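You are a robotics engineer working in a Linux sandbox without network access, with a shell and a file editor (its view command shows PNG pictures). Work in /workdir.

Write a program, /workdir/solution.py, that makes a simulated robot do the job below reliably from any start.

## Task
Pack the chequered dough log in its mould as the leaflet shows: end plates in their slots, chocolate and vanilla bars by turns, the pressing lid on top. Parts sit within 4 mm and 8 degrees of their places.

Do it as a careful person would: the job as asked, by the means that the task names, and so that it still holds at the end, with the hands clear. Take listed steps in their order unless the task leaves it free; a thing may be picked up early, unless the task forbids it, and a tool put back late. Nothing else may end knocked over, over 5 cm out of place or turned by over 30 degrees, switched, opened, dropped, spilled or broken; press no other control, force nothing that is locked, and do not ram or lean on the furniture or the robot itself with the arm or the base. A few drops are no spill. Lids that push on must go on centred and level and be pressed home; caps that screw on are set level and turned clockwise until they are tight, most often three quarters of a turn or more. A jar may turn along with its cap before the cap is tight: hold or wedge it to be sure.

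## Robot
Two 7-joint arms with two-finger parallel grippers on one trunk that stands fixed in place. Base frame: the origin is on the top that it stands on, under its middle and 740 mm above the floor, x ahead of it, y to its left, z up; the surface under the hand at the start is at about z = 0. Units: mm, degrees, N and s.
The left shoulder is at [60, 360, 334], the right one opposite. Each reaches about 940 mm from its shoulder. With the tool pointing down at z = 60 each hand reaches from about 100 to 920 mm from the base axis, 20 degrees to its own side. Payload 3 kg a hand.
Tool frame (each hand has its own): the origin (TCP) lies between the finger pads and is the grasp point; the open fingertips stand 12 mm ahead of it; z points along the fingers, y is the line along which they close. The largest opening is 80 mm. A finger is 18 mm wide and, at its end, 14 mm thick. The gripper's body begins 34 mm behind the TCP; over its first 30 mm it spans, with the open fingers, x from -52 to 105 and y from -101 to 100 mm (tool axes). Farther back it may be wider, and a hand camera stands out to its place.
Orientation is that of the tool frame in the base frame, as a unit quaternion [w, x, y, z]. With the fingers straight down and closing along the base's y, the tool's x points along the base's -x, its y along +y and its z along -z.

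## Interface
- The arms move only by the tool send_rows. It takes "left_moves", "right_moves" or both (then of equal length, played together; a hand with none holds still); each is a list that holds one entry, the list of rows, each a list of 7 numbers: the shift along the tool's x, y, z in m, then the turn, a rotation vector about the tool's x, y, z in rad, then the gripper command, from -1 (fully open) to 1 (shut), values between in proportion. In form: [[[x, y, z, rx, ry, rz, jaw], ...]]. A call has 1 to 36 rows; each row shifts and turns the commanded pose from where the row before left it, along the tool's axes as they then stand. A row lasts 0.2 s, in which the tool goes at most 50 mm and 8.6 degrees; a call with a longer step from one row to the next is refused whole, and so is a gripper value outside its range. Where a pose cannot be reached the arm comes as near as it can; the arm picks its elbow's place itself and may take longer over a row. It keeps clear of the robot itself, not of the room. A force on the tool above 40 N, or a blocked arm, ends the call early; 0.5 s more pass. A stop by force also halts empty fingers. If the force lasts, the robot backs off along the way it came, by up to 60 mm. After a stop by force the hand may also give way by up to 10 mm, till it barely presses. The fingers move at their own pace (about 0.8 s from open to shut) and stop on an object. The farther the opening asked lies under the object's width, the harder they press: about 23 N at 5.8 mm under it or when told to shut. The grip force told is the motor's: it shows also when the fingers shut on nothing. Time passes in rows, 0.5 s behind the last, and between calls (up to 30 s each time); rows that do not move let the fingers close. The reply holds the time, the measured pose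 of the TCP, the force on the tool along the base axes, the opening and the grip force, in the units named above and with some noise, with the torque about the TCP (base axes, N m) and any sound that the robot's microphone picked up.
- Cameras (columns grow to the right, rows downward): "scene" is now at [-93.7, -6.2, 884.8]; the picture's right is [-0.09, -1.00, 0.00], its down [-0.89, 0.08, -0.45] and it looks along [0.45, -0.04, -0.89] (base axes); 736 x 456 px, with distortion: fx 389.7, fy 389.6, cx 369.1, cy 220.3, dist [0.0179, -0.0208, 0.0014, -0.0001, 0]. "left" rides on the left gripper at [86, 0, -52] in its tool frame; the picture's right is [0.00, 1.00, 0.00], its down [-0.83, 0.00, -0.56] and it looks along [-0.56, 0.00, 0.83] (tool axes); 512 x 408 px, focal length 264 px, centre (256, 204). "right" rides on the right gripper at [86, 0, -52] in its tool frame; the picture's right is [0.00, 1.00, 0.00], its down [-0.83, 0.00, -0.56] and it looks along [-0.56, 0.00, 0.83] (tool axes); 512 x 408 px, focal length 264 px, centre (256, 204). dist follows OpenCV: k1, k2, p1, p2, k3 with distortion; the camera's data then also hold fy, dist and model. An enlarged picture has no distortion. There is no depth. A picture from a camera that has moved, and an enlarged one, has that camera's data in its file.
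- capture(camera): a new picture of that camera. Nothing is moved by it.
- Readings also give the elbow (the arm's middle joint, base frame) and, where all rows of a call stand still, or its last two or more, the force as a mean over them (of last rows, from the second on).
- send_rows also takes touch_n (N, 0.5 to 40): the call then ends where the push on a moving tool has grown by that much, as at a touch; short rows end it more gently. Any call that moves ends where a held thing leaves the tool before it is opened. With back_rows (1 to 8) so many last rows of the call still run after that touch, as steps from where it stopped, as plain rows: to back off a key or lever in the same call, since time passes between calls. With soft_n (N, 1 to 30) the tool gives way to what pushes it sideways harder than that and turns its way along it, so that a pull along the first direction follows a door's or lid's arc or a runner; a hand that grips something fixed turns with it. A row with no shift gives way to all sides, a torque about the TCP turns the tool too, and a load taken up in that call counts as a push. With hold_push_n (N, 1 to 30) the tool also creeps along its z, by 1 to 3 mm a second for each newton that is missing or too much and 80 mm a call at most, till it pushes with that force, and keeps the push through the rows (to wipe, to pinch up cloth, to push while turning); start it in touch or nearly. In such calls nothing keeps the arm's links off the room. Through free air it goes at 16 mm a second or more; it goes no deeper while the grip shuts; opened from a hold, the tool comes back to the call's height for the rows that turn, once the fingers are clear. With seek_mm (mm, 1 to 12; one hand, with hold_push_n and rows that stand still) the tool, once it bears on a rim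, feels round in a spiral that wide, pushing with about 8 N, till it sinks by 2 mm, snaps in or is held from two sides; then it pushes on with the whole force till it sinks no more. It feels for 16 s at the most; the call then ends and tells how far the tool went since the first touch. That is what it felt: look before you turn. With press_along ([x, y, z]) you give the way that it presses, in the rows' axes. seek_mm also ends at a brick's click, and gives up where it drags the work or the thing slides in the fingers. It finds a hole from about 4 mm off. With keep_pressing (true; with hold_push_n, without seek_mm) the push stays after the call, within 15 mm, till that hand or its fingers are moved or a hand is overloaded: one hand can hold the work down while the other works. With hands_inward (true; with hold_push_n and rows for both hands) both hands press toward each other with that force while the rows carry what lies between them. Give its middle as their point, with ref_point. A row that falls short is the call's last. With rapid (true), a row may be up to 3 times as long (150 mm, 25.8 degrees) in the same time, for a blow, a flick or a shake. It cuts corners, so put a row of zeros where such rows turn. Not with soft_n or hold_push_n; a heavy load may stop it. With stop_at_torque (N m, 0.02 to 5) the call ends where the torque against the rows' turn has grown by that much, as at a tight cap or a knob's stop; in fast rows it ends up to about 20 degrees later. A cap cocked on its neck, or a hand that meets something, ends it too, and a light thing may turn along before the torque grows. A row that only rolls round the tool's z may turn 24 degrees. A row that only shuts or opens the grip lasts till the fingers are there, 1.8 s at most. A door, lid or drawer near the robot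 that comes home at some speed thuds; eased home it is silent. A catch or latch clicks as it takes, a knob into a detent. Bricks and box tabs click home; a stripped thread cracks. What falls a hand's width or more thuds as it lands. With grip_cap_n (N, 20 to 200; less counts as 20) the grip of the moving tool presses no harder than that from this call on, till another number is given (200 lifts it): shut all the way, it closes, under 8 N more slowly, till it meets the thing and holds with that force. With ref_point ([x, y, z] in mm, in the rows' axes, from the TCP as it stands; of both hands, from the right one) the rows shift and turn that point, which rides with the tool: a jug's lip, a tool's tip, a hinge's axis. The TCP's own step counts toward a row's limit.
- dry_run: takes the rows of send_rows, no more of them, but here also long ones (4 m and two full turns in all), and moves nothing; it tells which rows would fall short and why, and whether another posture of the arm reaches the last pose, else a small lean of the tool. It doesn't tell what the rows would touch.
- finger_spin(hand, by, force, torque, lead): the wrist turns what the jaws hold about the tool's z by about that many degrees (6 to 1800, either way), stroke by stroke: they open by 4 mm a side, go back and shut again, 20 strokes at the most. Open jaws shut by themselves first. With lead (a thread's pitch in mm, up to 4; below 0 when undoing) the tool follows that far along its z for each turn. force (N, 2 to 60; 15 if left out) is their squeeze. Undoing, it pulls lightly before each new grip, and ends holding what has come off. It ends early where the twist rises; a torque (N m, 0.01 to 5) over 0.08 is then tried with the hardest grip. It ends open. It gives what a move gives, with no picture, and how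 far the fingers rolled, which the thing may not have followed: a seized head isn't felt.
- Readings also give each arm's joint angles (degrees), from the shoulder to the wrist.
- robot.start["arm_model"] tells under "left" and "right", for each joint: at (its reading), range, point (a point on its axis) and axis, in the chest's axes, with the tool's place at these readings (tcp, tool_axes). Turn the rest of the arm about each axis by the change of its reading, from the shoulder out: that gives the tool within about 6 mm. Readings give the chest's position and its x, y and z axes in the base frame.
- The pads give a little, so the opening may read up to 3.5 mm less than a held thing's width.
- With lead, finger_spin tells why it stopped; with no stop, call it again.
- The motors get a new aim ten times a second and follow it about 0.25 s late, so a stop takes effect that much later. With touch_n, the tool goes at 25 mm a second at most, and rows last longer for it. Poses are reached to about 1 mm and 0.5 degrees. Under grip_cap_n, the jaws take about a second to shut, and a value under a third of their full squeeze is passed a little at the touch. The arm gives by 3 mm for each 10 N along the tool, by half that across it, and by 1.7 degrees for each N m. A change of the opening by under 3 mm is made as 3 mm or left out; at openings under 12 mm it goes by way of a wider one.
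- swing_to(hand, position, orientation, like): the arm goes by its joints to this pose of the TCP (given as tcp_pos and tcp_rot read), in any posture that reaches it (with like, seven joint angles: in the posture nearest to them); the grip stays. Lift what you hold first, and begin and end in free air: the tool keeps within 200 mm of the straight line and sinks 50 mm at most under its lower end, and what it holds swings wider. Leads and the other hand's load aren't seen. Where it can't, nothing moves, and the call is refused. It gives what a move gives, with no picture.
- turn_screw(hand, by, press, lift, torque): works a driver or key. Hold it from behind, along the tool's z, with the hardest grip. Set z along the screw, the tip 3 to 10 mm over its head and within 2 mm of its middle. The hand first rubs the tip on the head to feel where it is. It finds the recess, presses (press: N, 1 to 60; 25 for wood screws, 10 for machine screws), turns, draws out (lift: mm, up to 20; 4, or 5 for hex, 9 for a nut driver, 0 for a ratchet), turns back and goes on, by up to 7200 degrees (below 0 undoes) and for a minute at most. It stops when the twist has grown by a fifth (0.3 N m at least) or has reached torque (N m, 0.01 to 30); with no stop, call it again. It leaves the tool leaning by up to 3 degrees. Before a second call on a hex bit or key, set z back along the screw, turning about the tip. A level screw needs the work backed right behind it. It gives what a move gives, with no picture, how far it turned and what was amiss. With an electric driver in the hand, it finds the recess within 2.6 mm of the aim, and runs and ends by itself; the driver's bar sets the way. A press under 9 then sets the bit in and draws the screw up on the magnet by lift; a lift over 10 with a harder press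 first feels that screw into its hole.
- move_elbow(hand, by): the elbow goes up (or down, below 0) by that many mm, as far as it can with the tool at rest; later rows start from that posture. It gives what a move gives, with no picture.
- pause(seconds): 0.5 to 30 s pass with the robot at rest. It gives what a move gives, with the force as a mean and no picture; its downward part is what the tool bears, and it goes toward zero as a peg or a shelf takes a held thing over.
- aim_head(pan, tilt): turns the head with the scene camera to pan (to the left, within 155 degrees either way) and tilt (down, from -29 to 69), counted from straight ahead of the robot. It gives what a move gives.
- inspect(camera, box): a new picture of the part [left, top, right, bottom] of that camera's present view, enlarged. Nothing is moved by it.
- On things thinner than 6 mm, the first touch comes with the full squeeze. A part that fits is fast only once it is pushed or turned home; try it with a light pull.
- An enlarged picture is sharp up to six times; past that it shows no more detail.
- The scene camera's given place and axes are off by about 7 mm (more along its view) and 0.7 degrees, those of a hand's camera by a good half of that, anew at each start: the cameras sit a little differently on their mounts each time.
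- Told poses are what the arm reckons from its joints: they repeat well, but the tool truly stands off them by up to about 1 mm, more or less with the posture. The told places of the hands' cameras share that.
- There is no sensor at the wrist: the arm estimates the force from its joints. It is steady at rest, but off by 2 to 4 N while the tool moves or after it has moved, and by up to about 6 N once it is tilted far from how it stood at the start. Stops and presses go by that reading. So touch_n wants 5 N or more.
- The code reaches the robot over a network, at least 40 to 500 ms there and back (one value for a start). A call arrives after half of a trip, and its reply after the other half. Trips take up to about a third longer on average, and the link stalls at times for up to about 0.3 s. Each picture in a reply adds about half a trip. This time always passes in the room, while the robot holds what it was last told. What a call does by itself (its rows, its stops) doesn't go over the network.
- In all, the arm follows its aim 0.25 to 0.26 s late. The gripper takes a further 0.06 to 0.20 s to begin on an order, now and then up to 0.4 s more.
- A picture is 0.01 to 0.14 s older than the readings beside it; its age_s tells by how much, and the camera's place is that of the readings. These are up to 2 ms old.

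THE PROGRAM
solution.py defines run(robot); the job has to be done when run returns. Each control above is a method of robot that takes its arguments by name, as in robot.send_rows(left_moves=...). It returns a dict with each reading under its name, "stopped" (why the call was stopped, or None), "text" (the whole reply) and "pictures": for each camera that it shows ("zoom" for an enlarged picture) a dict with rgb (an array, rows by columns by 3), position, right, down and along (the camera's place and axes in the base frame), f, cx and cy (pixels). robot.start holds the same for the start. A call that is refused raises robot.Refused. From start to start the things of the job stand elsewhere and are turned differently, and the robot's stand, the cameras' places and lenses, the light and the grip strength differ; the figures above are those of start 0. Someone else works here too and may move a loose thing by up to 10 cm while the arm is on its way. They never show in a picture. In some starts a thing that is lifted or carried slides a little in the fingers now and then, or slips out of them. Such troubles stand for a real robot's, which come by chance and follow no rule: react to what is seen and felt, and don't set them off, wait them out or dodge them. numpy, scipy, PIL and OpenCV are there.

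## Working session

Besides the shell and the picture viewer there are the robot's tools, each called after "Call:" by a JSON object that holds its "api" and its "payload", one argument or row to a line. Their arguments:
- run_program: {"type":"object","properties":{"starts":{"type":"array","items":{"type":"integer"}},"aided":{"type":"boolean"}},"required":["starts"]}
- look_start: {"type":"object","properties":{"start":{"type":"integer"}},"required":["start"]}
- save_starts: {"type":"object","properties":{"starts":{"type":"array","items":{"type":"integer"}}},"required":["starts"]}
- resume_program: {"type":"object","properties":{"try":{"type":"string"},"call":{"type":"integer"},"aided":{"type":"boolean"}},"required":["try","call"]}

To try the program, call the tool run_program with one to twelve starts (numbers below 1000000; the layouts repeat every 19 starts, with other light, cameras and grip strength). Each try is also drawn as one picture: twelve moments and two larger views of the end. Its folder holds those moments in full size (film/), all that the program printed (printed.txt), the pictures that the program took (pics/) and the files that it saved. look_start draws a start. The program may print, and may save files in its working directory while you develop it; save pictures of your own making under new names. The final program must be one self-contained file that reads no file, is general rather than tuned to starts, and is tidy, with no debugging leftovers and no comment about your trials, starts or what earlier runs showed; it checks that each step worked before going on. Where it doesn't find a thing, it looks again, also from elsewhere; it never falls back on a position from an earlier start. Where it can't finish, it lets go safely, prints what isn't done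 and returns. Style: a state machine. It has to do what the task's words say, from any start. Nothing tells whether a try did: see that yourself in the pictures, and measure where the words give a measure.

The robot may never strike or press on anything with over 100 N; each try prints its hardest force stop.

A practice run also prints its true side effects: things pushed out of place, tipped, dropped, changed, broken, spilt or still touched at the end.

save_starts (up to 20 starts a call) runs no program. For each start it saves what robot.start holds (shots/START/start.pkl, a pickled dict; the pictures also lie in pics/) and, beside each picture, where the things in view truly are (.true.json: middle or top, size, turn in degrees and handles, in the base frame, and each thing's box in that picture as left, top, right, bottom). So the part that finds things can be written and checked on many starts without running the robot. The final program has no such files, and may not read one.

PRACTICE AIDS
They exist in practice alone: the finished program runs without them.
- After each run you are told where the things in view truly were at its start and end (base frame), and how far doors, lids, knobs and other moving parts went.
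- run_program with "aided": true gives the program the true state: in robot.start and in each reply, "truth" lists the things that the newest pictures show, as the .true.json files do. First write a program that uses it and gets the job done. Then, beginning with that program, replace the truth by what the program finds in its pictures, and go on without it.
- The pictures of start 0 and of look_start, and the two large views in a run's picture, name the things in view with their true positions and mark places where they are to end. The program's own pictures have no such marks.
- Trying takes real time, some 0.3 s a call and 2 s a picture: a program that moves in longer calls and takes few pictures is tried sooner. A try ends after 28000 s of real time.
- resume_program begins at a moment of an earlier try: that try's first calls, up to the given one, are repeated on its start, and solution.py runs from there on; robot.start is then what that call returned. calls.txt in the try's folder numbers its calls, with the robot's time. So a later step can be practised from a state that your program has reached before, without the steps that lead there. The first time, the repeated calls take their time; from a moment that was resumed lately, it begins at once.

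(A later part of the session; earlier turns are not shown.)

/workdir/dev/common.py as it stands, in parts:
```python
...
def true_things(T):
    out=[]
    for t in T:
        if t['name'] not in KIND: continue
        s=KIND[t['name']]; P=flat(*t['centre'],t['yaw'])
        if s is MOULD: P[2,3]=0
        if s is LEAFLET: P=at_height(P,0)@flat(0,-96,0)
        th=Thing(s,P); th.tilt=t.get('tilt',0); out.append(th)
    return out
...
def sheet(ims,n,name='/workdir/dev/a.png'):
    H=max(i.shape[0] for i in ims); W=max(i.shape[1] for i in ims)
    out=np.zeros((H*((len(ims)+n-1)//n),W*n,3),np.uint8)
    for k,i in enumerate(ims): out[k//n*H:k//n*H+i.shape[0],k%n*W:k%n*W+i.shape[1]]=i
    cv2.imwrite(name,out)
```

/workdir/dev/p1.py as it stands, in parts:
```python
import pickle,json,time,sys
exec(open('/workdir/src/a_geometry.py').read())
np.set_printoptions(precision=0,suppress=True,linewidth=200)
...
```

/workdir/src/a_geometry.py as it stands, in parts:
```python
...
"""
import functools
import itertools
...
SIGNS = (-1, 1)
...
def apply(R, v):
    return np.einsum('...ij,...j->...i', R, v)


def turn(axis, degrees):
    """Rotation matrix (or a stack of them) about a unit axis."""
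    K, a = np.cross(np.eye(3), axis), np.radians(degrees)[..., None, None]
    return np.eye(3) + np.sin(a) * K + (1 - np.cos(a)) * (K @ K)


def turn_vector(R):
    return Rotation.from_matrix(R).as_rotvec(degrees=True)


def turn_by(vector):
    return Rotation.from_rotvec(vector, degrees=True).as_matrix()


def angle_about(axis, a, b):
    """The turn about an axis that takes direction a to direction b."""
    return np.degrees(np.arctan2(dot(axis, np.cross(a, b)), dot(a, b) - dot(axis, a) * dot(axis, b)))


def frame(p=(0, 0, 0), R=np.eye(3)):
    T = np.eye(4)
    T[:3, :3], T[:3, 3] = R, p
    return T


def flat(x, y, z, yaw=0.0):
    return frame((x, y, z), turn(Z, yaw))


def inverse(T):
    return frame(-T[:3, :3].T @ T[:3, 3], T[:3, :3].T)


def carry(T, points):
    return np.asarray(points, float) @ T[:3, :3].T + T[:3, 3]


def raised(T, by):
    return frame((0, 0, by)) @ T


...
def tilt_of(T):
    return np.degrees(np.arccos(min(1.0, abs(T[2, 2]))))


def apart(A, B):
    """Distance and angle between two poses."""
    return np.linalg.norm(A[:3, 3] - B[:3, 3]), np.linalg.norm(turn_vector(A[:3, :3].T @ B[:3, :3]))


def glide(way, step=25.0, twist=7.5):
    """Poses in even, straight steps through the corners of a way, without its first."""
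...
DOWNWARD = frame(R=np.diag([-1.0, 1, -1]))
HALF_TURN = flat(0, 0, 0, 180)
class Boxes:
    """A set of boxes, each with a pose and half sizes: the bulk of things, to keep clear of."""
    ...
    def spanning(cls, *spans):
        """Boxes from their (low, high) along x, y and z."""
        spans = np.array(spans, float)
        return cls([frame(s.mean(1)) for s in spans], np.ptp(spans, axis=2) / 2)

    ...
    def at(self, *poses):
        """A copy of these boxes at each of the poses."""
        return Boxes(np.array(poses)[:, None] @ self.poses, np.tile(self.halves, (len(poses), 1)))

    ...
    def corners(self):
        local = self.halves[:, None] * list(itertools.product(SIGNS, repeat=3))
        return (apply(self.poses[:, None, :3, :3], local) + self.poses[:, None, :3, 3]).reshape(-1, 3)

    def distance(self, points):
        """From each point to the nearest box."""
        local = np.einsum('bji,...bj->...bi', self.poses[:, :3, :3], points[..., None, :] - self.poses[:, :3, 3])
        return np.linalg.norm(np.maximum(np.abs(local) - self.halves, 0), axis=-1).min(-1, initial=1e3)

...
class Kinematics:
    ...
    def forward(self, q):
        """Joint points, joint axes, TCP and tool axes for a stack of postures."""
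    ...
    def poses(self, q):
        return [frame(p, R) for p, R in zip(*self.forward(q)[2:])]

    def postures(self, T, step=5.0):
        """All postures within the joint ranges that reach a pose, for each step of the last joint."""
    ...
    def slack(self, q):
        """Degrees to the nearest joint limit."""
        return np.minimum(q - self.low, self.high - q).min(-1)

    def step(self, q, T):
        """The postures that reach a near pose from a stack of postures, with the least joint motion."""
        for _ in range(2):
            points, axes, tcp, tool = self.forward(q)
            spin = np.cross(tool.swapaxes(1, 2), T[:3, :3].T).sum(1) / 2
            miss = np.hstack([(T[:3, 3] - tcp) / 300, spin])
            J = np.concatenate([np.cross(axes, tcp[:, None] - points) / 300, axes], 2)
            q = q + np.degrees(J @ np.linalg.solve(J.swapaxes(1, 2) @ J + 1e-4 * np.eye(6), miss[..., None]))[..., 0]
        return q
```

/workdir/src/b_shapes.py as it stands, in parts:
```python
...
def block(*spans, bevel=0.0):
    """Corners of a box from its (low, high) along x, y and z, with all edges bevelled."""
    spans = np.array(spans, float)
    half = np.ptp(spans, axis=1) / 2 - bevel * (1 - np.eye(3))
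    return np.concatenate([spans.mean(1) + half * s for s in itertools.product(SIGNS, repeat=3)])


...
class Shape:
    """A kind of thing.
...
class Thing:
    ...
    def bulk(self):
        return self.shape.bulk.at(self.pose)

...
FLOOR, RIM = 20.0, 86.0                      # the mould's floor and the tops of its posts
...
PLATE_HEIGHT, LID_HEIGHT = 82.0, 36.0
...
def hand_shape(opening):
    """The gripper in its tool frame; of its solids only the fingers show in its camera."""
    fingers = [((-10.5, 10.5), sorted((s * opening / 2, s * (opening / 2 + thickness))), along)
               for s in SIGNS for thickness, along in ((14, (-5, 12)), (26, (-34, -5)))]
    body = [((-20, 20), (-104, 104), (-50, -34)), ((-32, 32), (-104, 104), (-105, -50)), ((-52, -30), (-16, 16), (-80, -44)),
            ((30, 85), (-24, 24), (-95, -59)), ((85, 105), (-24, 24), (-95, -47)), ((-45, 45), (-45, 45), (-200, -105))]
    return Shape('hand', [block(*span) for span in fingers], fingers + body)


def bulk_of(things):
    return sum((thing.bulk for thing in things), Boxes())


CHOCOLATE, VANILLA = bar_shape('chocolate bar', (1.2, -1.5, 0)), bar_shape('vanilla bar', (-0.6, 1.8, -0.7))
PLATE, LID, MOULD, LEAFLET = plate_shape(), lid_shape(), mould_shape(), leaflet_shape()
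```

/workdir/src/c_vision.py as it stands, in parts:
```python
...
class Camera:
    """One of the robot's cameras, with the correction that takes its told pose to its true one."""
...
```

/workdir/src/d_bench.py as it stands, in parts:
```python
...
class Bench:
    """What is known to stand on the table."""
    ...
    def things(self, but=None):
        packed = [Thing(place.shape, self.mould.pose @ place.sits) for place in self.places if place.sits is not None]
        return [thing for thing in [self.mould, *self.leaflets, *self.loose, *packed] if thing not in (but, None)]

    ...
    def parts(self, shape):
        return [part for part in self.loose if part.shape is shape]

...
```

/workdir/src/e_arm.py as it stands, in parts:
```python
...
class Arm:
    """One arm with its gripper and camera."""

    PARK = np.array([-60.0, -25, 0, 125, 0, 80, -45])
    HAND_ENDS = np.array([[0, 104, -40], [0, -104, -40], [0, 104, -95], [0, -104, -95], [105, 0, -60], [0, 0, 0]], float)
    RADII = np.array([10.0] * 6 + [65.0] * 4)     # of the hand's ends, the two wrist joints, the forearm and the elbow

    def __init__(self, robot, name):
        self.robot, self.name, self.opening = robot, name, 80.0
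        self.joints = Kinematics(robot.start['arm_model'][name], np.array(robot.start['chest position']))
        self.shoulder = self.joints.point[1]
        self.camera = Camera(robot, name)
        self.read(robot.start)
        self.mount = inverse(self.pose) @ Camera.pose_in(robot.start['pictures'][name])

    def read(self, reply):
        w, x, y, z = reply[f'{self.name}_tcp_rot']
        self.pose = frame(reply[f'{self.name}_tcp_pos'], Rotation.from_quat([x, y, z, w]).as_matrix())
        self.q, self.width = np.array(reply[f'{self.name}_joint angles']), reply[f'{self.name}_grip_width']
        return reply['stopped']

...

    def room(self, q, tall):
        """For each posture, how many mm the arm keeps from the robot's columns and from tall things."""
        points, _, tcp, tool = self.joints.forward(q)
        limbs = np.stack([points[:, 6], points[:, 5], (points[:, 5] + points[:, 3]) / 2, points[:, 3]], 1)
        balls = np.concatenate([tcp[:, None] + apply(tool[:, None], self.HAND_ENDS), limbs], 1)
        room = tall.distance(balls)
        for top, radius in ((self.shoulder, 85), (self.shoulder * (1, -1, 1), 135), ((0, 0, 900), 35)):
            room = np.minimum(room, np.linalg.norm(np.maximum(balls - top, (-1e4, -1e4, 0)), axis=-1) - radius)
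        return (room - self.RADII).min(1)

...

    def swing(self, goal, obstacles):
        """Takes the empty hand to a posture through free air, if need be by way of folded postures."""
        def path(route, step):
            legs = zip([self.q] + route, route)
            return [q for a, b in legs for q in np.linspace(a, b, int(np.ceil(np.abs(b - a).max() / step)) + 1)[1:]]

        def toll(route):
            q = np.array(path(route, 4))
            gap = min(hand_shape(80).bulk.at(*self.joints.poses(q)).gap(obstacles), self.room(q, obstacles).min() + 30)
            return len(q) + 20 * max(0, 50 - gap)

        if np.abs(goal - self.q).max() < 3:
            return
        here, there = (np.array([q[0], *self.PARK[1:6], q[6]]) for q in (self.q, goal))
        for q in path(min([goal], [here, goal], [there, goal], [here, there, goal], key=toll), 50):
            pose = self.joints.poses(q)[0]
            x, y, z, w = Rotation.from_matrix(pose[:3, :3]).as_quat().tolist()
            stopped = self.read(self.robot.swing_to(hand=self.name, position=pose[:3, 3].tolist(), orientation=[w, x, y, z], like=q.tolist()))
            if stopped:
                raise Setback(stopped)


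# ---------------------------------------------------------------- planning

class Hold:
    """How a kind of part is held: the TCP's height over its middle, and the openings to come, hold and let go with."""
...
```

```bash
cd /workdir && python - <<'E'
s=open('src/b_shapes.py').read()
s=s.replace("""    body = [((-20, 20), (-104, 104), (-50, -34)), ((-32, 32), (-104, 104), (-105, -50)), ((-52, -30), (-16, 16), (-80, -44)),
            ((30, 85), (-24, 24), (-95, -59)), ((85, 105), (-24, 24), (-95, -47)), ((-45, 45), (-45, 45), (-200, -105))]
    return Shape('hand', [block(*span) for span in fingers], fingers + body)""","""    body = [((-20, 20), (-103, 103), (-50, -34)), ((-25, 25), (-104, 104), (-105, -50)), ((-32, 32), (-70, 70), (-105, -50)),
            ((-52, -30), (-16, 16), (-80, -44)), ((-45, 45), (-45, 45), (-200, -105))]
    camera = [((30, 85), (-24, 24), (-95, -59)), ((85, 105), (-24, 24), (-95, -47))]
    return Shape('hand', [block(*span) for span in fingers], fingers + body + camera)""")
open('src/b_shapes.py','w').write(s)

s=open('src/a_geometry.py').read()
a=s.index('    def step(self, q, T)')
s=s[:a]+'''    def step(self, chain, T):
        """The least joint motion that takes the tool of each chain (as forward gives them) to a near pose."""
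        points, axes, tcp, tool = chain
        spin = np.cross(tool.swapaxes(1, 2), T[:3, :3].T).sum(1) / 2
        miss = np.hstack([(T[:3, 3] - tcp) / 300, spin])
        J = np.concatenate([np.cross(axes, tcp[:, None] - points) / 300, axes], 2)
        return np.degrees(J @ np.linalg.solve(J.swapaxes(1, 2) @ J + 1e-4 * np.eye(6), miss[..., None]))[..., 0]
'''
open('src/a_geometry.py','w').write(s)

s=open('src/e_arm.py').read()
a=s.index('    def room('); b=s.index('    def swing(')
s=s[:a]+'''    def room(self, chain, tall):
        """For each chain, how many mm the arm keeps from the robot's own body and from tall things."""
        points, _, tcp, tool = chain
        limbs = np.stack([points[:, 6], points[:, 5], (points[:, 5] + points[:, 3]) / 2, points[:, 3]], 1)
        balls = np.concatenate([limbs, tcp[:, None] + apply(tool[:, None], self.HAND_ENDS)], 1)
        room = self.other_arm.distance(balls)
        room[:, :4] = np.minimum(room[:, :4], tall.distance(limbs))
        for top, radius in ((self.shoulder, 85), (self.shoulder * (1, -1, 1), 80), ((0, 0, 900), 35)):
            room = np.minimum(room, np.linalg.norm(np.maximum(balls - top, (-1e4, -1e4, 0)), axis=-1) - radius)
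        return (room - self.RADII).min(1)

    def follow(self, q, way, tall):
        """Takes postures along a way of the tool; gives the margin that each keeps, in degrees, and its last posture."""
        q, margin = q.copy(), np.full(len(q), 30.0)
        for pose in glide(way + way[-1:], 35, 11):
            live = margin > 0
            if not live.any():
                break
            chain = self.joints.forward(q[live])
            step = self.joints.step(chain, pose)
            q[live] += step
            margin[live] = np.min([margin[live], self.joints.slack(q[live]), self.room(chain, tall) / 2, 35 - np.abs(step).max(1)], 0)
        return margin, q

'''+s[b:]
s=s.replace("self.room(q, obstacles).min() + 30","self.room(self.joints.forward(q), obstacles).min() + 30")
s=s.replace("PARK = np.array([-60.0, -25, 0, 125, 0, 80, -45])","PARK = np.array([0.0, -45, 0, 115, 0, 110, 0])")
s=s.replace("RADII = np.array([10.0] * 6 + [65.0] * 4)     # of the hand's ends, the two wrist joints, the forearm and the elbow","RADII = np.array([60.0] * 4 + [10.0] * 6)     # of the two wrist joints, the forearm, the elbow and the hand's ends")
s=s.replace("""        self.camera = Camera(robot, name)
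""","""        parked = Boxes.spanning(((-65, 65), (-130, 130), (-65, 65)), ((-250, 300), (-110, 110), (230, 700)))
        self.other_arm = parked.at(frame(self.shoulder * (1, -1, 1)))
        self.camera = Camera(robot, name)
""")
s=s[:s.index('\n\n# ---------------------------------------------------------------- planning')]
open('src/e_arm.py','w').write(s)
E
cat > src/f_plan.py <<'E'


# ---------------------------------------------------------------- planning

class Hold:
    """How a kind of part is held.

    height: of the TCP over its middle; thickness: between the fingers; shut: the opening that holds it;
    pitches: by which the tool may lean along it.
    """

    def __init__(self, height, thickness, shut, pitches):
        self.height, self.thickness, self.shut, self.pitches = height, thickness, shut, pitches
        self.loose = thickness + 10

    def grip(self, yaw, pitch, shift):
        """The tool's pose in the part's frame."""
        return flat(shift, 0, self.height + abs(pitch) / 20, yaw) @ DOWNWARD @ frame(R=turn(Y, pitch))


BAR_HOLD = Hold(13.5, 18, 17.45, (0, -10, 10, -20, 20, -30, 30))     # any tighter would dent the dough
HOLDS = {CHOCOLATE: BAR_HOLD, VANILLA: BAR_HOLD, PLATE: Hold(33.0, 5, 0.0, (0, -10, 10)), LID: Hold(9.0, 16, 0.0, (0, -15, 15))}
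PLATE_TOP = FLOOR + PLATE_HEIGHT
CARRY, CHECK = PLATE_TOP + 20, 200.0     # how high a carried part's underside goes, and the TCP for a look into the mould
NEAR, FAR = 45.0, 190.0                  # how far behind its grasp the hand looks at a part
LONGEST_DROP = 14.0


def backed(tool, by, aside=0.0):
    return tool @ frame((0, aside, -by))


def overlook(spot, tool):
    """The upright pose with the tool's yaw from which its camera looks down on a spot."""
    return flat(*spot[:2, 3], CHECK, angle_about(Z, Y, tool[:3, 1])) @ DOWNWARD @ frame((-30, 0, 0))


class Plan:
    """How an arm takes a part to a seat.

    grip: the tool's pose in the part's frame; play: how much wider than the part the jaws come, and aside: how far off centre;
    sense: which way round the tool turns on the way; posture: the arm's at the first pose.
    """

    def __init__(self, arm, part, grip, play, aside):
        self.arm, self.part, self.grip, self.aside, self.hold = arm, part, grip, aside, HOLDS[part.shape]
        self.opening = self.hold.thickness + play
        self.seat = self.sense = self.posture = None

    @property
    def grasp(self):
        return backed(self.part.pose @ self.grip, 0, self.aside)

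    @property
    def load(self):
        """The bulk of the hand with the part in it."""
        return hand_shape(self.hold.thickness).bulk + self.part.shape.bulk.at(inverse(self.grip))

    def level(self, tool, height):
        """The tool's pose at the level where its load's underside is at a height."""
        return raised(tool, height - self.load.at(tool).corners[:, 2].min())

    def way_in(self):
        return [backed(self.grasp, FAR, 40), backed(self.grasp, NEAR), self.grasp]

    def way_up(self):
        free = frame(20 * self.part.pose[:3, 2]) @ self.grasp
        return [free, self.level(free, max(CARRY, self.part.bulk.corners[:, 2].min() + 30))]

    def way_over(self, start):
        """From a pose at carrying height to the same height over the seat."""
        end, middle = self.level(self.seat @ self.grip, CARRY), 150 * self.sense
        yaw = (angle_about(Z, start[:3, 1], end[:3, 1]) - middle + 180) % 360 - 180 + middle
        rest = turn_vector(start[:3, :3].T @ turn(Z, -yaw) @ end[:3, :3])
        way = [frame(start[:3, 3] + s * (end - start)[:3, 3], turn(Z, s * yaw) @ start[:3, :3] @ turn_by(s * rest))
               for s in (0.25, 0.5, 0.75)]
        return [max(pose, self.level(pose, CARRY), key=lambda T: T[2, 3]) for pose in way] + [end]

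    def pick_gap(self, obstacles):
        """How clear the open hand stays of other things on its way in and up."""
        return hand_shape(self.opening).bulk.at(*glide(self.way_in() + self.way_up(), 25)).gap(obstacles, 8)

    def drop(self, obstacles):
        """How far over the seat the part has to be let go for the hand to be clear."""
        hand = (hand_shape(self.hold.thickness).bulk + hand_shape(self.hold.loose).bulk).at(self.seat @ self.grip)
        drop = 1.0
        while drop <= LONGEST_DROP and (lack := 1.4 - hand.at(frame((0, 0, drop))).gap(obstacles, 5)) > 0.05:
            drop += max(lack, 0.5)
        return drop

    def way_on(self, start, drop):
        """From carrying height to the seat and up again."""
        way, release = self.way_over(start), raised(self.seat @ self.grip, drop)
        return way + [release, way[-1], overlook(self.seat, release)]

    def route(self, seats, obstacles, tall):
        """Chooses seat, sense and posture; gives what they cost in drop and joint margins, infinite if none will do."""
        way_up, best = self.way_up(), (np.inf, None, None, None)
        q = self.arm.joints.postures(self.grasp, 7)
        margin, first = self.arm.follow(q, self.way_in()[::-1], tall)
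        lifting, q = self.arm.follow(q[margin > 3], [self.grasp, *way_up], tall)
        first, margin = first[margin > 3], np.minimum(margin[margin > 3], lifting)
        for self.seat, self.sense in itertools.product(seats, SIGNS) if (margin > 3).any() else ():
            drop = self.drop(obstacles)
            way = way_up[-1:] + self.way_on(way_up[-1], drop)
            if drop > LONGEST_DROP or self.load.at(*glide(way[:5], 40, 15)).gap(obstacles, 8) < 8:
                continue
            least = np.minimum(margin, self.arm.follow(q, way, tall)[0])
            costs = np.where(least > 3, 2 * np.maximum(15 - least, 0) + np.abs(first[:, [0, 2, 4]]).sum(1) / 40, np.inf)
            costs += drop / 2 + apart(way[0], way[1])[1] / 15
            best = min(best, (costs.min(), self.seat, self.sense, first[costs.argmin()]), key=lambda option: option[0])
        cost, self.seat, self.sense, self.posture = best
        return cost


def clearest_pick(arm, part, yaw, pitch, obstacles):
    """Of the ways to come at a part with this yaw and pitch, the plainest that keeps the hand clear; and its cost."""
    best = np.inf, None
    for shift, (play, aside, toll) in itertools.product((0, -8, 8, -16, 16), ((10, 0, 0), (5, 0, 6), (14, -4, 8), (14, 4, 8))):
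        if abs(shift) + toll < best[0]:
            plan = Plan(arm, part, HOLDS[part.shape].grip(yaw, pitch, shift), play, aside)
            gap = plan.pick_gap(obstacles)
            if gap > 1.5:
                best = min(best, (abs(shift) + toll + 3 * (8 - gap), plan), key=lambda option: option[0])
    return best


def best_plan(bench, arms, parts, seats, tried):
    """The cheapest plan that takes one of the parts to one of the seats, or None; what was tried before costs more."""
    options = [(arm, part, yaw, pitch) for arm in arms for part in parts for yaw in (0, 180) for pitch in HOLDS[part.shape].pitches]

    def toll(option):
        arm, part, _, pitch = option
        return abs(pitch) / 2 + abs(np.linalg.norm((part.pose[:3, 3] - arm.shoulder)[:2]) - 430) / 40 + 15 * tried[option]

    best, least, choice = None, np.inf, None
    for option in sorted(options, key=toll):
        if toll(option) + 12 > least:
            break
        obstacles = bench.bulk(option[1])
        cost, plan = clearest_pick(*option, obstacles)
        if toll(option) + cost + 12 < least:
            cost += toll(option) + plan.route(seats, obstacles, bulk_of(bench.leaflets) + bench.TABLE)
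            if cost < least:
                best, least, choice = plan, cost, option
    tried[choice] += 1
    return best
E
sed -i 's/^import functools/import collections\nimport functools/' src/a_geometry.py
sed -i 's/\[a-e\]_/[a-f]_/' dev/common.py
cat > dev/p2.py <<'E'
exec(open('/workdir/dev/common.py').read())
np.set_printoptions(precision=0)
class Rb: start=pickle.load(open('shots/0/start.pkl','rb'))
arms=[Arm(Rb,h) for h in('left','right')]
print(arms[1].joints.forward(Arm.PARK)[0][0,[3,5,6]].ravel(),arms[1].joints.poses(Arm.PARK)[0][:3].ravel())
for i in map(int,sys.argv[1:]):
    TT=true_things(json.load(open(f'shots/{i}/pics/000_scene.true.json'))['things'])
    b=Bench(); b.mould=[t for t in TT if t.shape is MOULD][0]; b.leaflets=[t for t in TT if t.shape is LEAFLET]; b.loose=[t for t in TT if t.shape in HOLDS]
    out=[]; t0=time.time()
    for pl in b.places:
        A=b.aim(pl)
        p=best_plan(b,arms,b.parts(pl.shape),[A,A@HALF_TURN],collections.Counter())
        if p is None:
            out.append('NONE'+str([t.pose[:2,3] for t in b.parts(pl.shape)])); b.loose.remove(b.parts(pl.shape)[0])
        else:
            ob=b.bulk(p.part); c=p.route([A,A@HALF_TURN],ob,bulk_of(b.leaflets)+b.TABLE); d=p.drop(ob); g=p.pick_gap(ob)
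            out.append(f'{p.arm.name[0]}{c:.0f}'+(f'p{tilt_of(p.grip):.0f}' if tilt_of(p.grip)>1 else '')+(f's{p.grip[0,3]:.0f}' if p.grip[0,3] else '')+(f'd{d:.1f}' if i==0 or d>9.5 else '')+(f'g{g:.0f}' if g<5 else '')+(f'o{p.opening}' if p.opening!=p.hold.loose else '')); b.loose.remove(p.part)
        pl.sits=pl.pose
    print(i,round(time.time()-t0),*out,flush=True)
E
sed -i 's/flat(0,-96,0)/flat(0,-93.5,0)/' dev/common.py
export OMP_NUM_THREADS=1; (python dev/p2.py 0 1 2 3 4 5 6 7 8 > /tmp/a.txt &  python dev/p2.py 9 10 11 12 13 14 15 16 17 18 > /tmp/b.txt; wait); cat /tmp/a.txt; tail -n +2 /tmp/b.txt
```

```text
[-105. -360.  616.  227. -360.  825.  315. -360.  718.] [  -1.    0.   -0.  315.    0.    1.   -0. -360.    0.   -0.   -1.  618.]
0 9 r6d1.0 r15d1.0 l11d1.9 l8d8.9 r8d8.9 l14d1.0 l9p10d10.0 l8d8.9 r4d1.0 l10p30s-8d11.0 l15d8.9g2o32 r2d1.0
1 5 r2 r10 l4 l6 l10 l4 r8 l8 r5 r9p30d11.5 r8p10d10.0 r3
2 5 r3 r12 l1 l8 r8 l4 r8 l8 NONE[array([353., 249.]), array([384., 270.])] NONE[array([ 222., -423.])] l14 r13
3 7 r4 r13 l2 l7 r9 l4 r8 r24p10d10.0 l3s-8o32 r12p30d11.0 r20p30d11.0 r7
4 5 r2 r8 l2 l8 l13 l4 r7 l8 r4 l7 r11 r3g4o30
5 5 r2 r5 l1 l7 l10 l4 r8 l8 r6 l8 r6 r3o30
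6 5 r2 r13 l11 l8 l13 l4 r8 l8 r5 r13p30d11.0 r11 r11
7 9 r6 r5 l7 r9 r7 l4 l23 l8 r15 l7 NONE[array([512., 263.])] r3
8 9 r3 r17 l2 l8 l6 l4 r8 l9p10d10.0 r4 l12p20s-8d10.8 r8 r3
9 8 r10 l4 l9 l7 r8 l5p10 r8 l8g3o23 r2 l8 r8p10d10.0 r8
10 6 r2 r6 l14 l8 r9 l4 r10 l8 r5 l8 r9p30s-8d11.0 NONE[array([401., -96.])]
11 4 r3 r16 l1 l8 l5 l4 r8 l11 l15 l8 r28 r3
12 7 r3 r14 l4 l8 l5 l4 r8 l16p30d12.5 r4 l15p30d11.0 r29 r2
13 7 r5 r6 l3 l8 l17 l4 r8 l7 r2 l9p20d10.8 r8p10d10.0 r3
14 5 r3 r14 l2 l11 l5 l4 r8 l8 l13 l27p10d10.0 r18 r2s16
15 12 r9 r13 r4 l12 l26 l8 r22p10d10.0 l9 l7p10g3o32 l17p10d10.0 NONE[array([191., 244.])] NONE[array([394., -67.])]
16 9 r2 r10 l7 l8 r8 l4 r8 l13p20d10.8 l2p10s8g2o32 l7g2o32 NONE[array([247., 354.])] r2
17 4 r4 r8 l3 l8 l7 l4 r12 l8 r5 l8 r9 r2
18 4 r2 r10 l10 l7 l5 l4 l13 l8 r4 r13p30d11.5 r16p10d10.0 r4
```

```bash
cd /workdir && cat > dev/top.py <<'E'
exec(open('/workdir/dev/common.py').read())
ims=[]
for i in map(int,sys.argv[1:]):
    T=json.load(open(f'shots/{i}/pics/000_scene.true.json'))['things']
    im=np.full((560,1000,3),255,np.uint8); px=lambda P:np.stack([500-P[...,1]*.95,(640-P[...,0])*.95],-1)
    for t in sorted(T,key=lambda t:t['centre'][2]):
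        c=np.array([[a*t['size'][0]/2,b*t['size'][1]/2,0] for a,b in((1,1),(1,-1),(-1,-1),(-1,1))])
        P=carry(flat(*t['centre'],t['yaw']),c)
        cv2.polylines(im,[px(P).astype(np.int32)],True,(0,0,0) if 'board' not in t['name'] else (180,180,180),1,cv2.LINE_AA)
        if t['tilt']%90: cv2.putText(im,f"t{t['tilt']} z{t['centre'][2]:.0f}",tuple(px(np.array(t['centre'])).astype(int)),0,.5,(0,0,255),1)
    for th in true_things(T):
        if th.shape is MOULD:
            for c in th.bulk.corners.reshape(-1,8,3)[1:]: cv2.polylines(im,[cv2.convexHull(px(c).astype(np.int32))],True,(0,120,200),1)
    for y in(360,-360): cv2.circle(im,tuple(px(np.array([60,y])).astype(int)),80,(0,0,0),1); cv2.circle(im,tuple(px(np.array([60,y])).astype(int)),300,(200,200,255),1)
    cv2.putText(im,str(i),(10,30),0,1,(255,0,0),2); ims.append(im)
sheet(ims,2)
E
python dev/top.py 2 7 10 15 16 0
```

```text
(no output)
```

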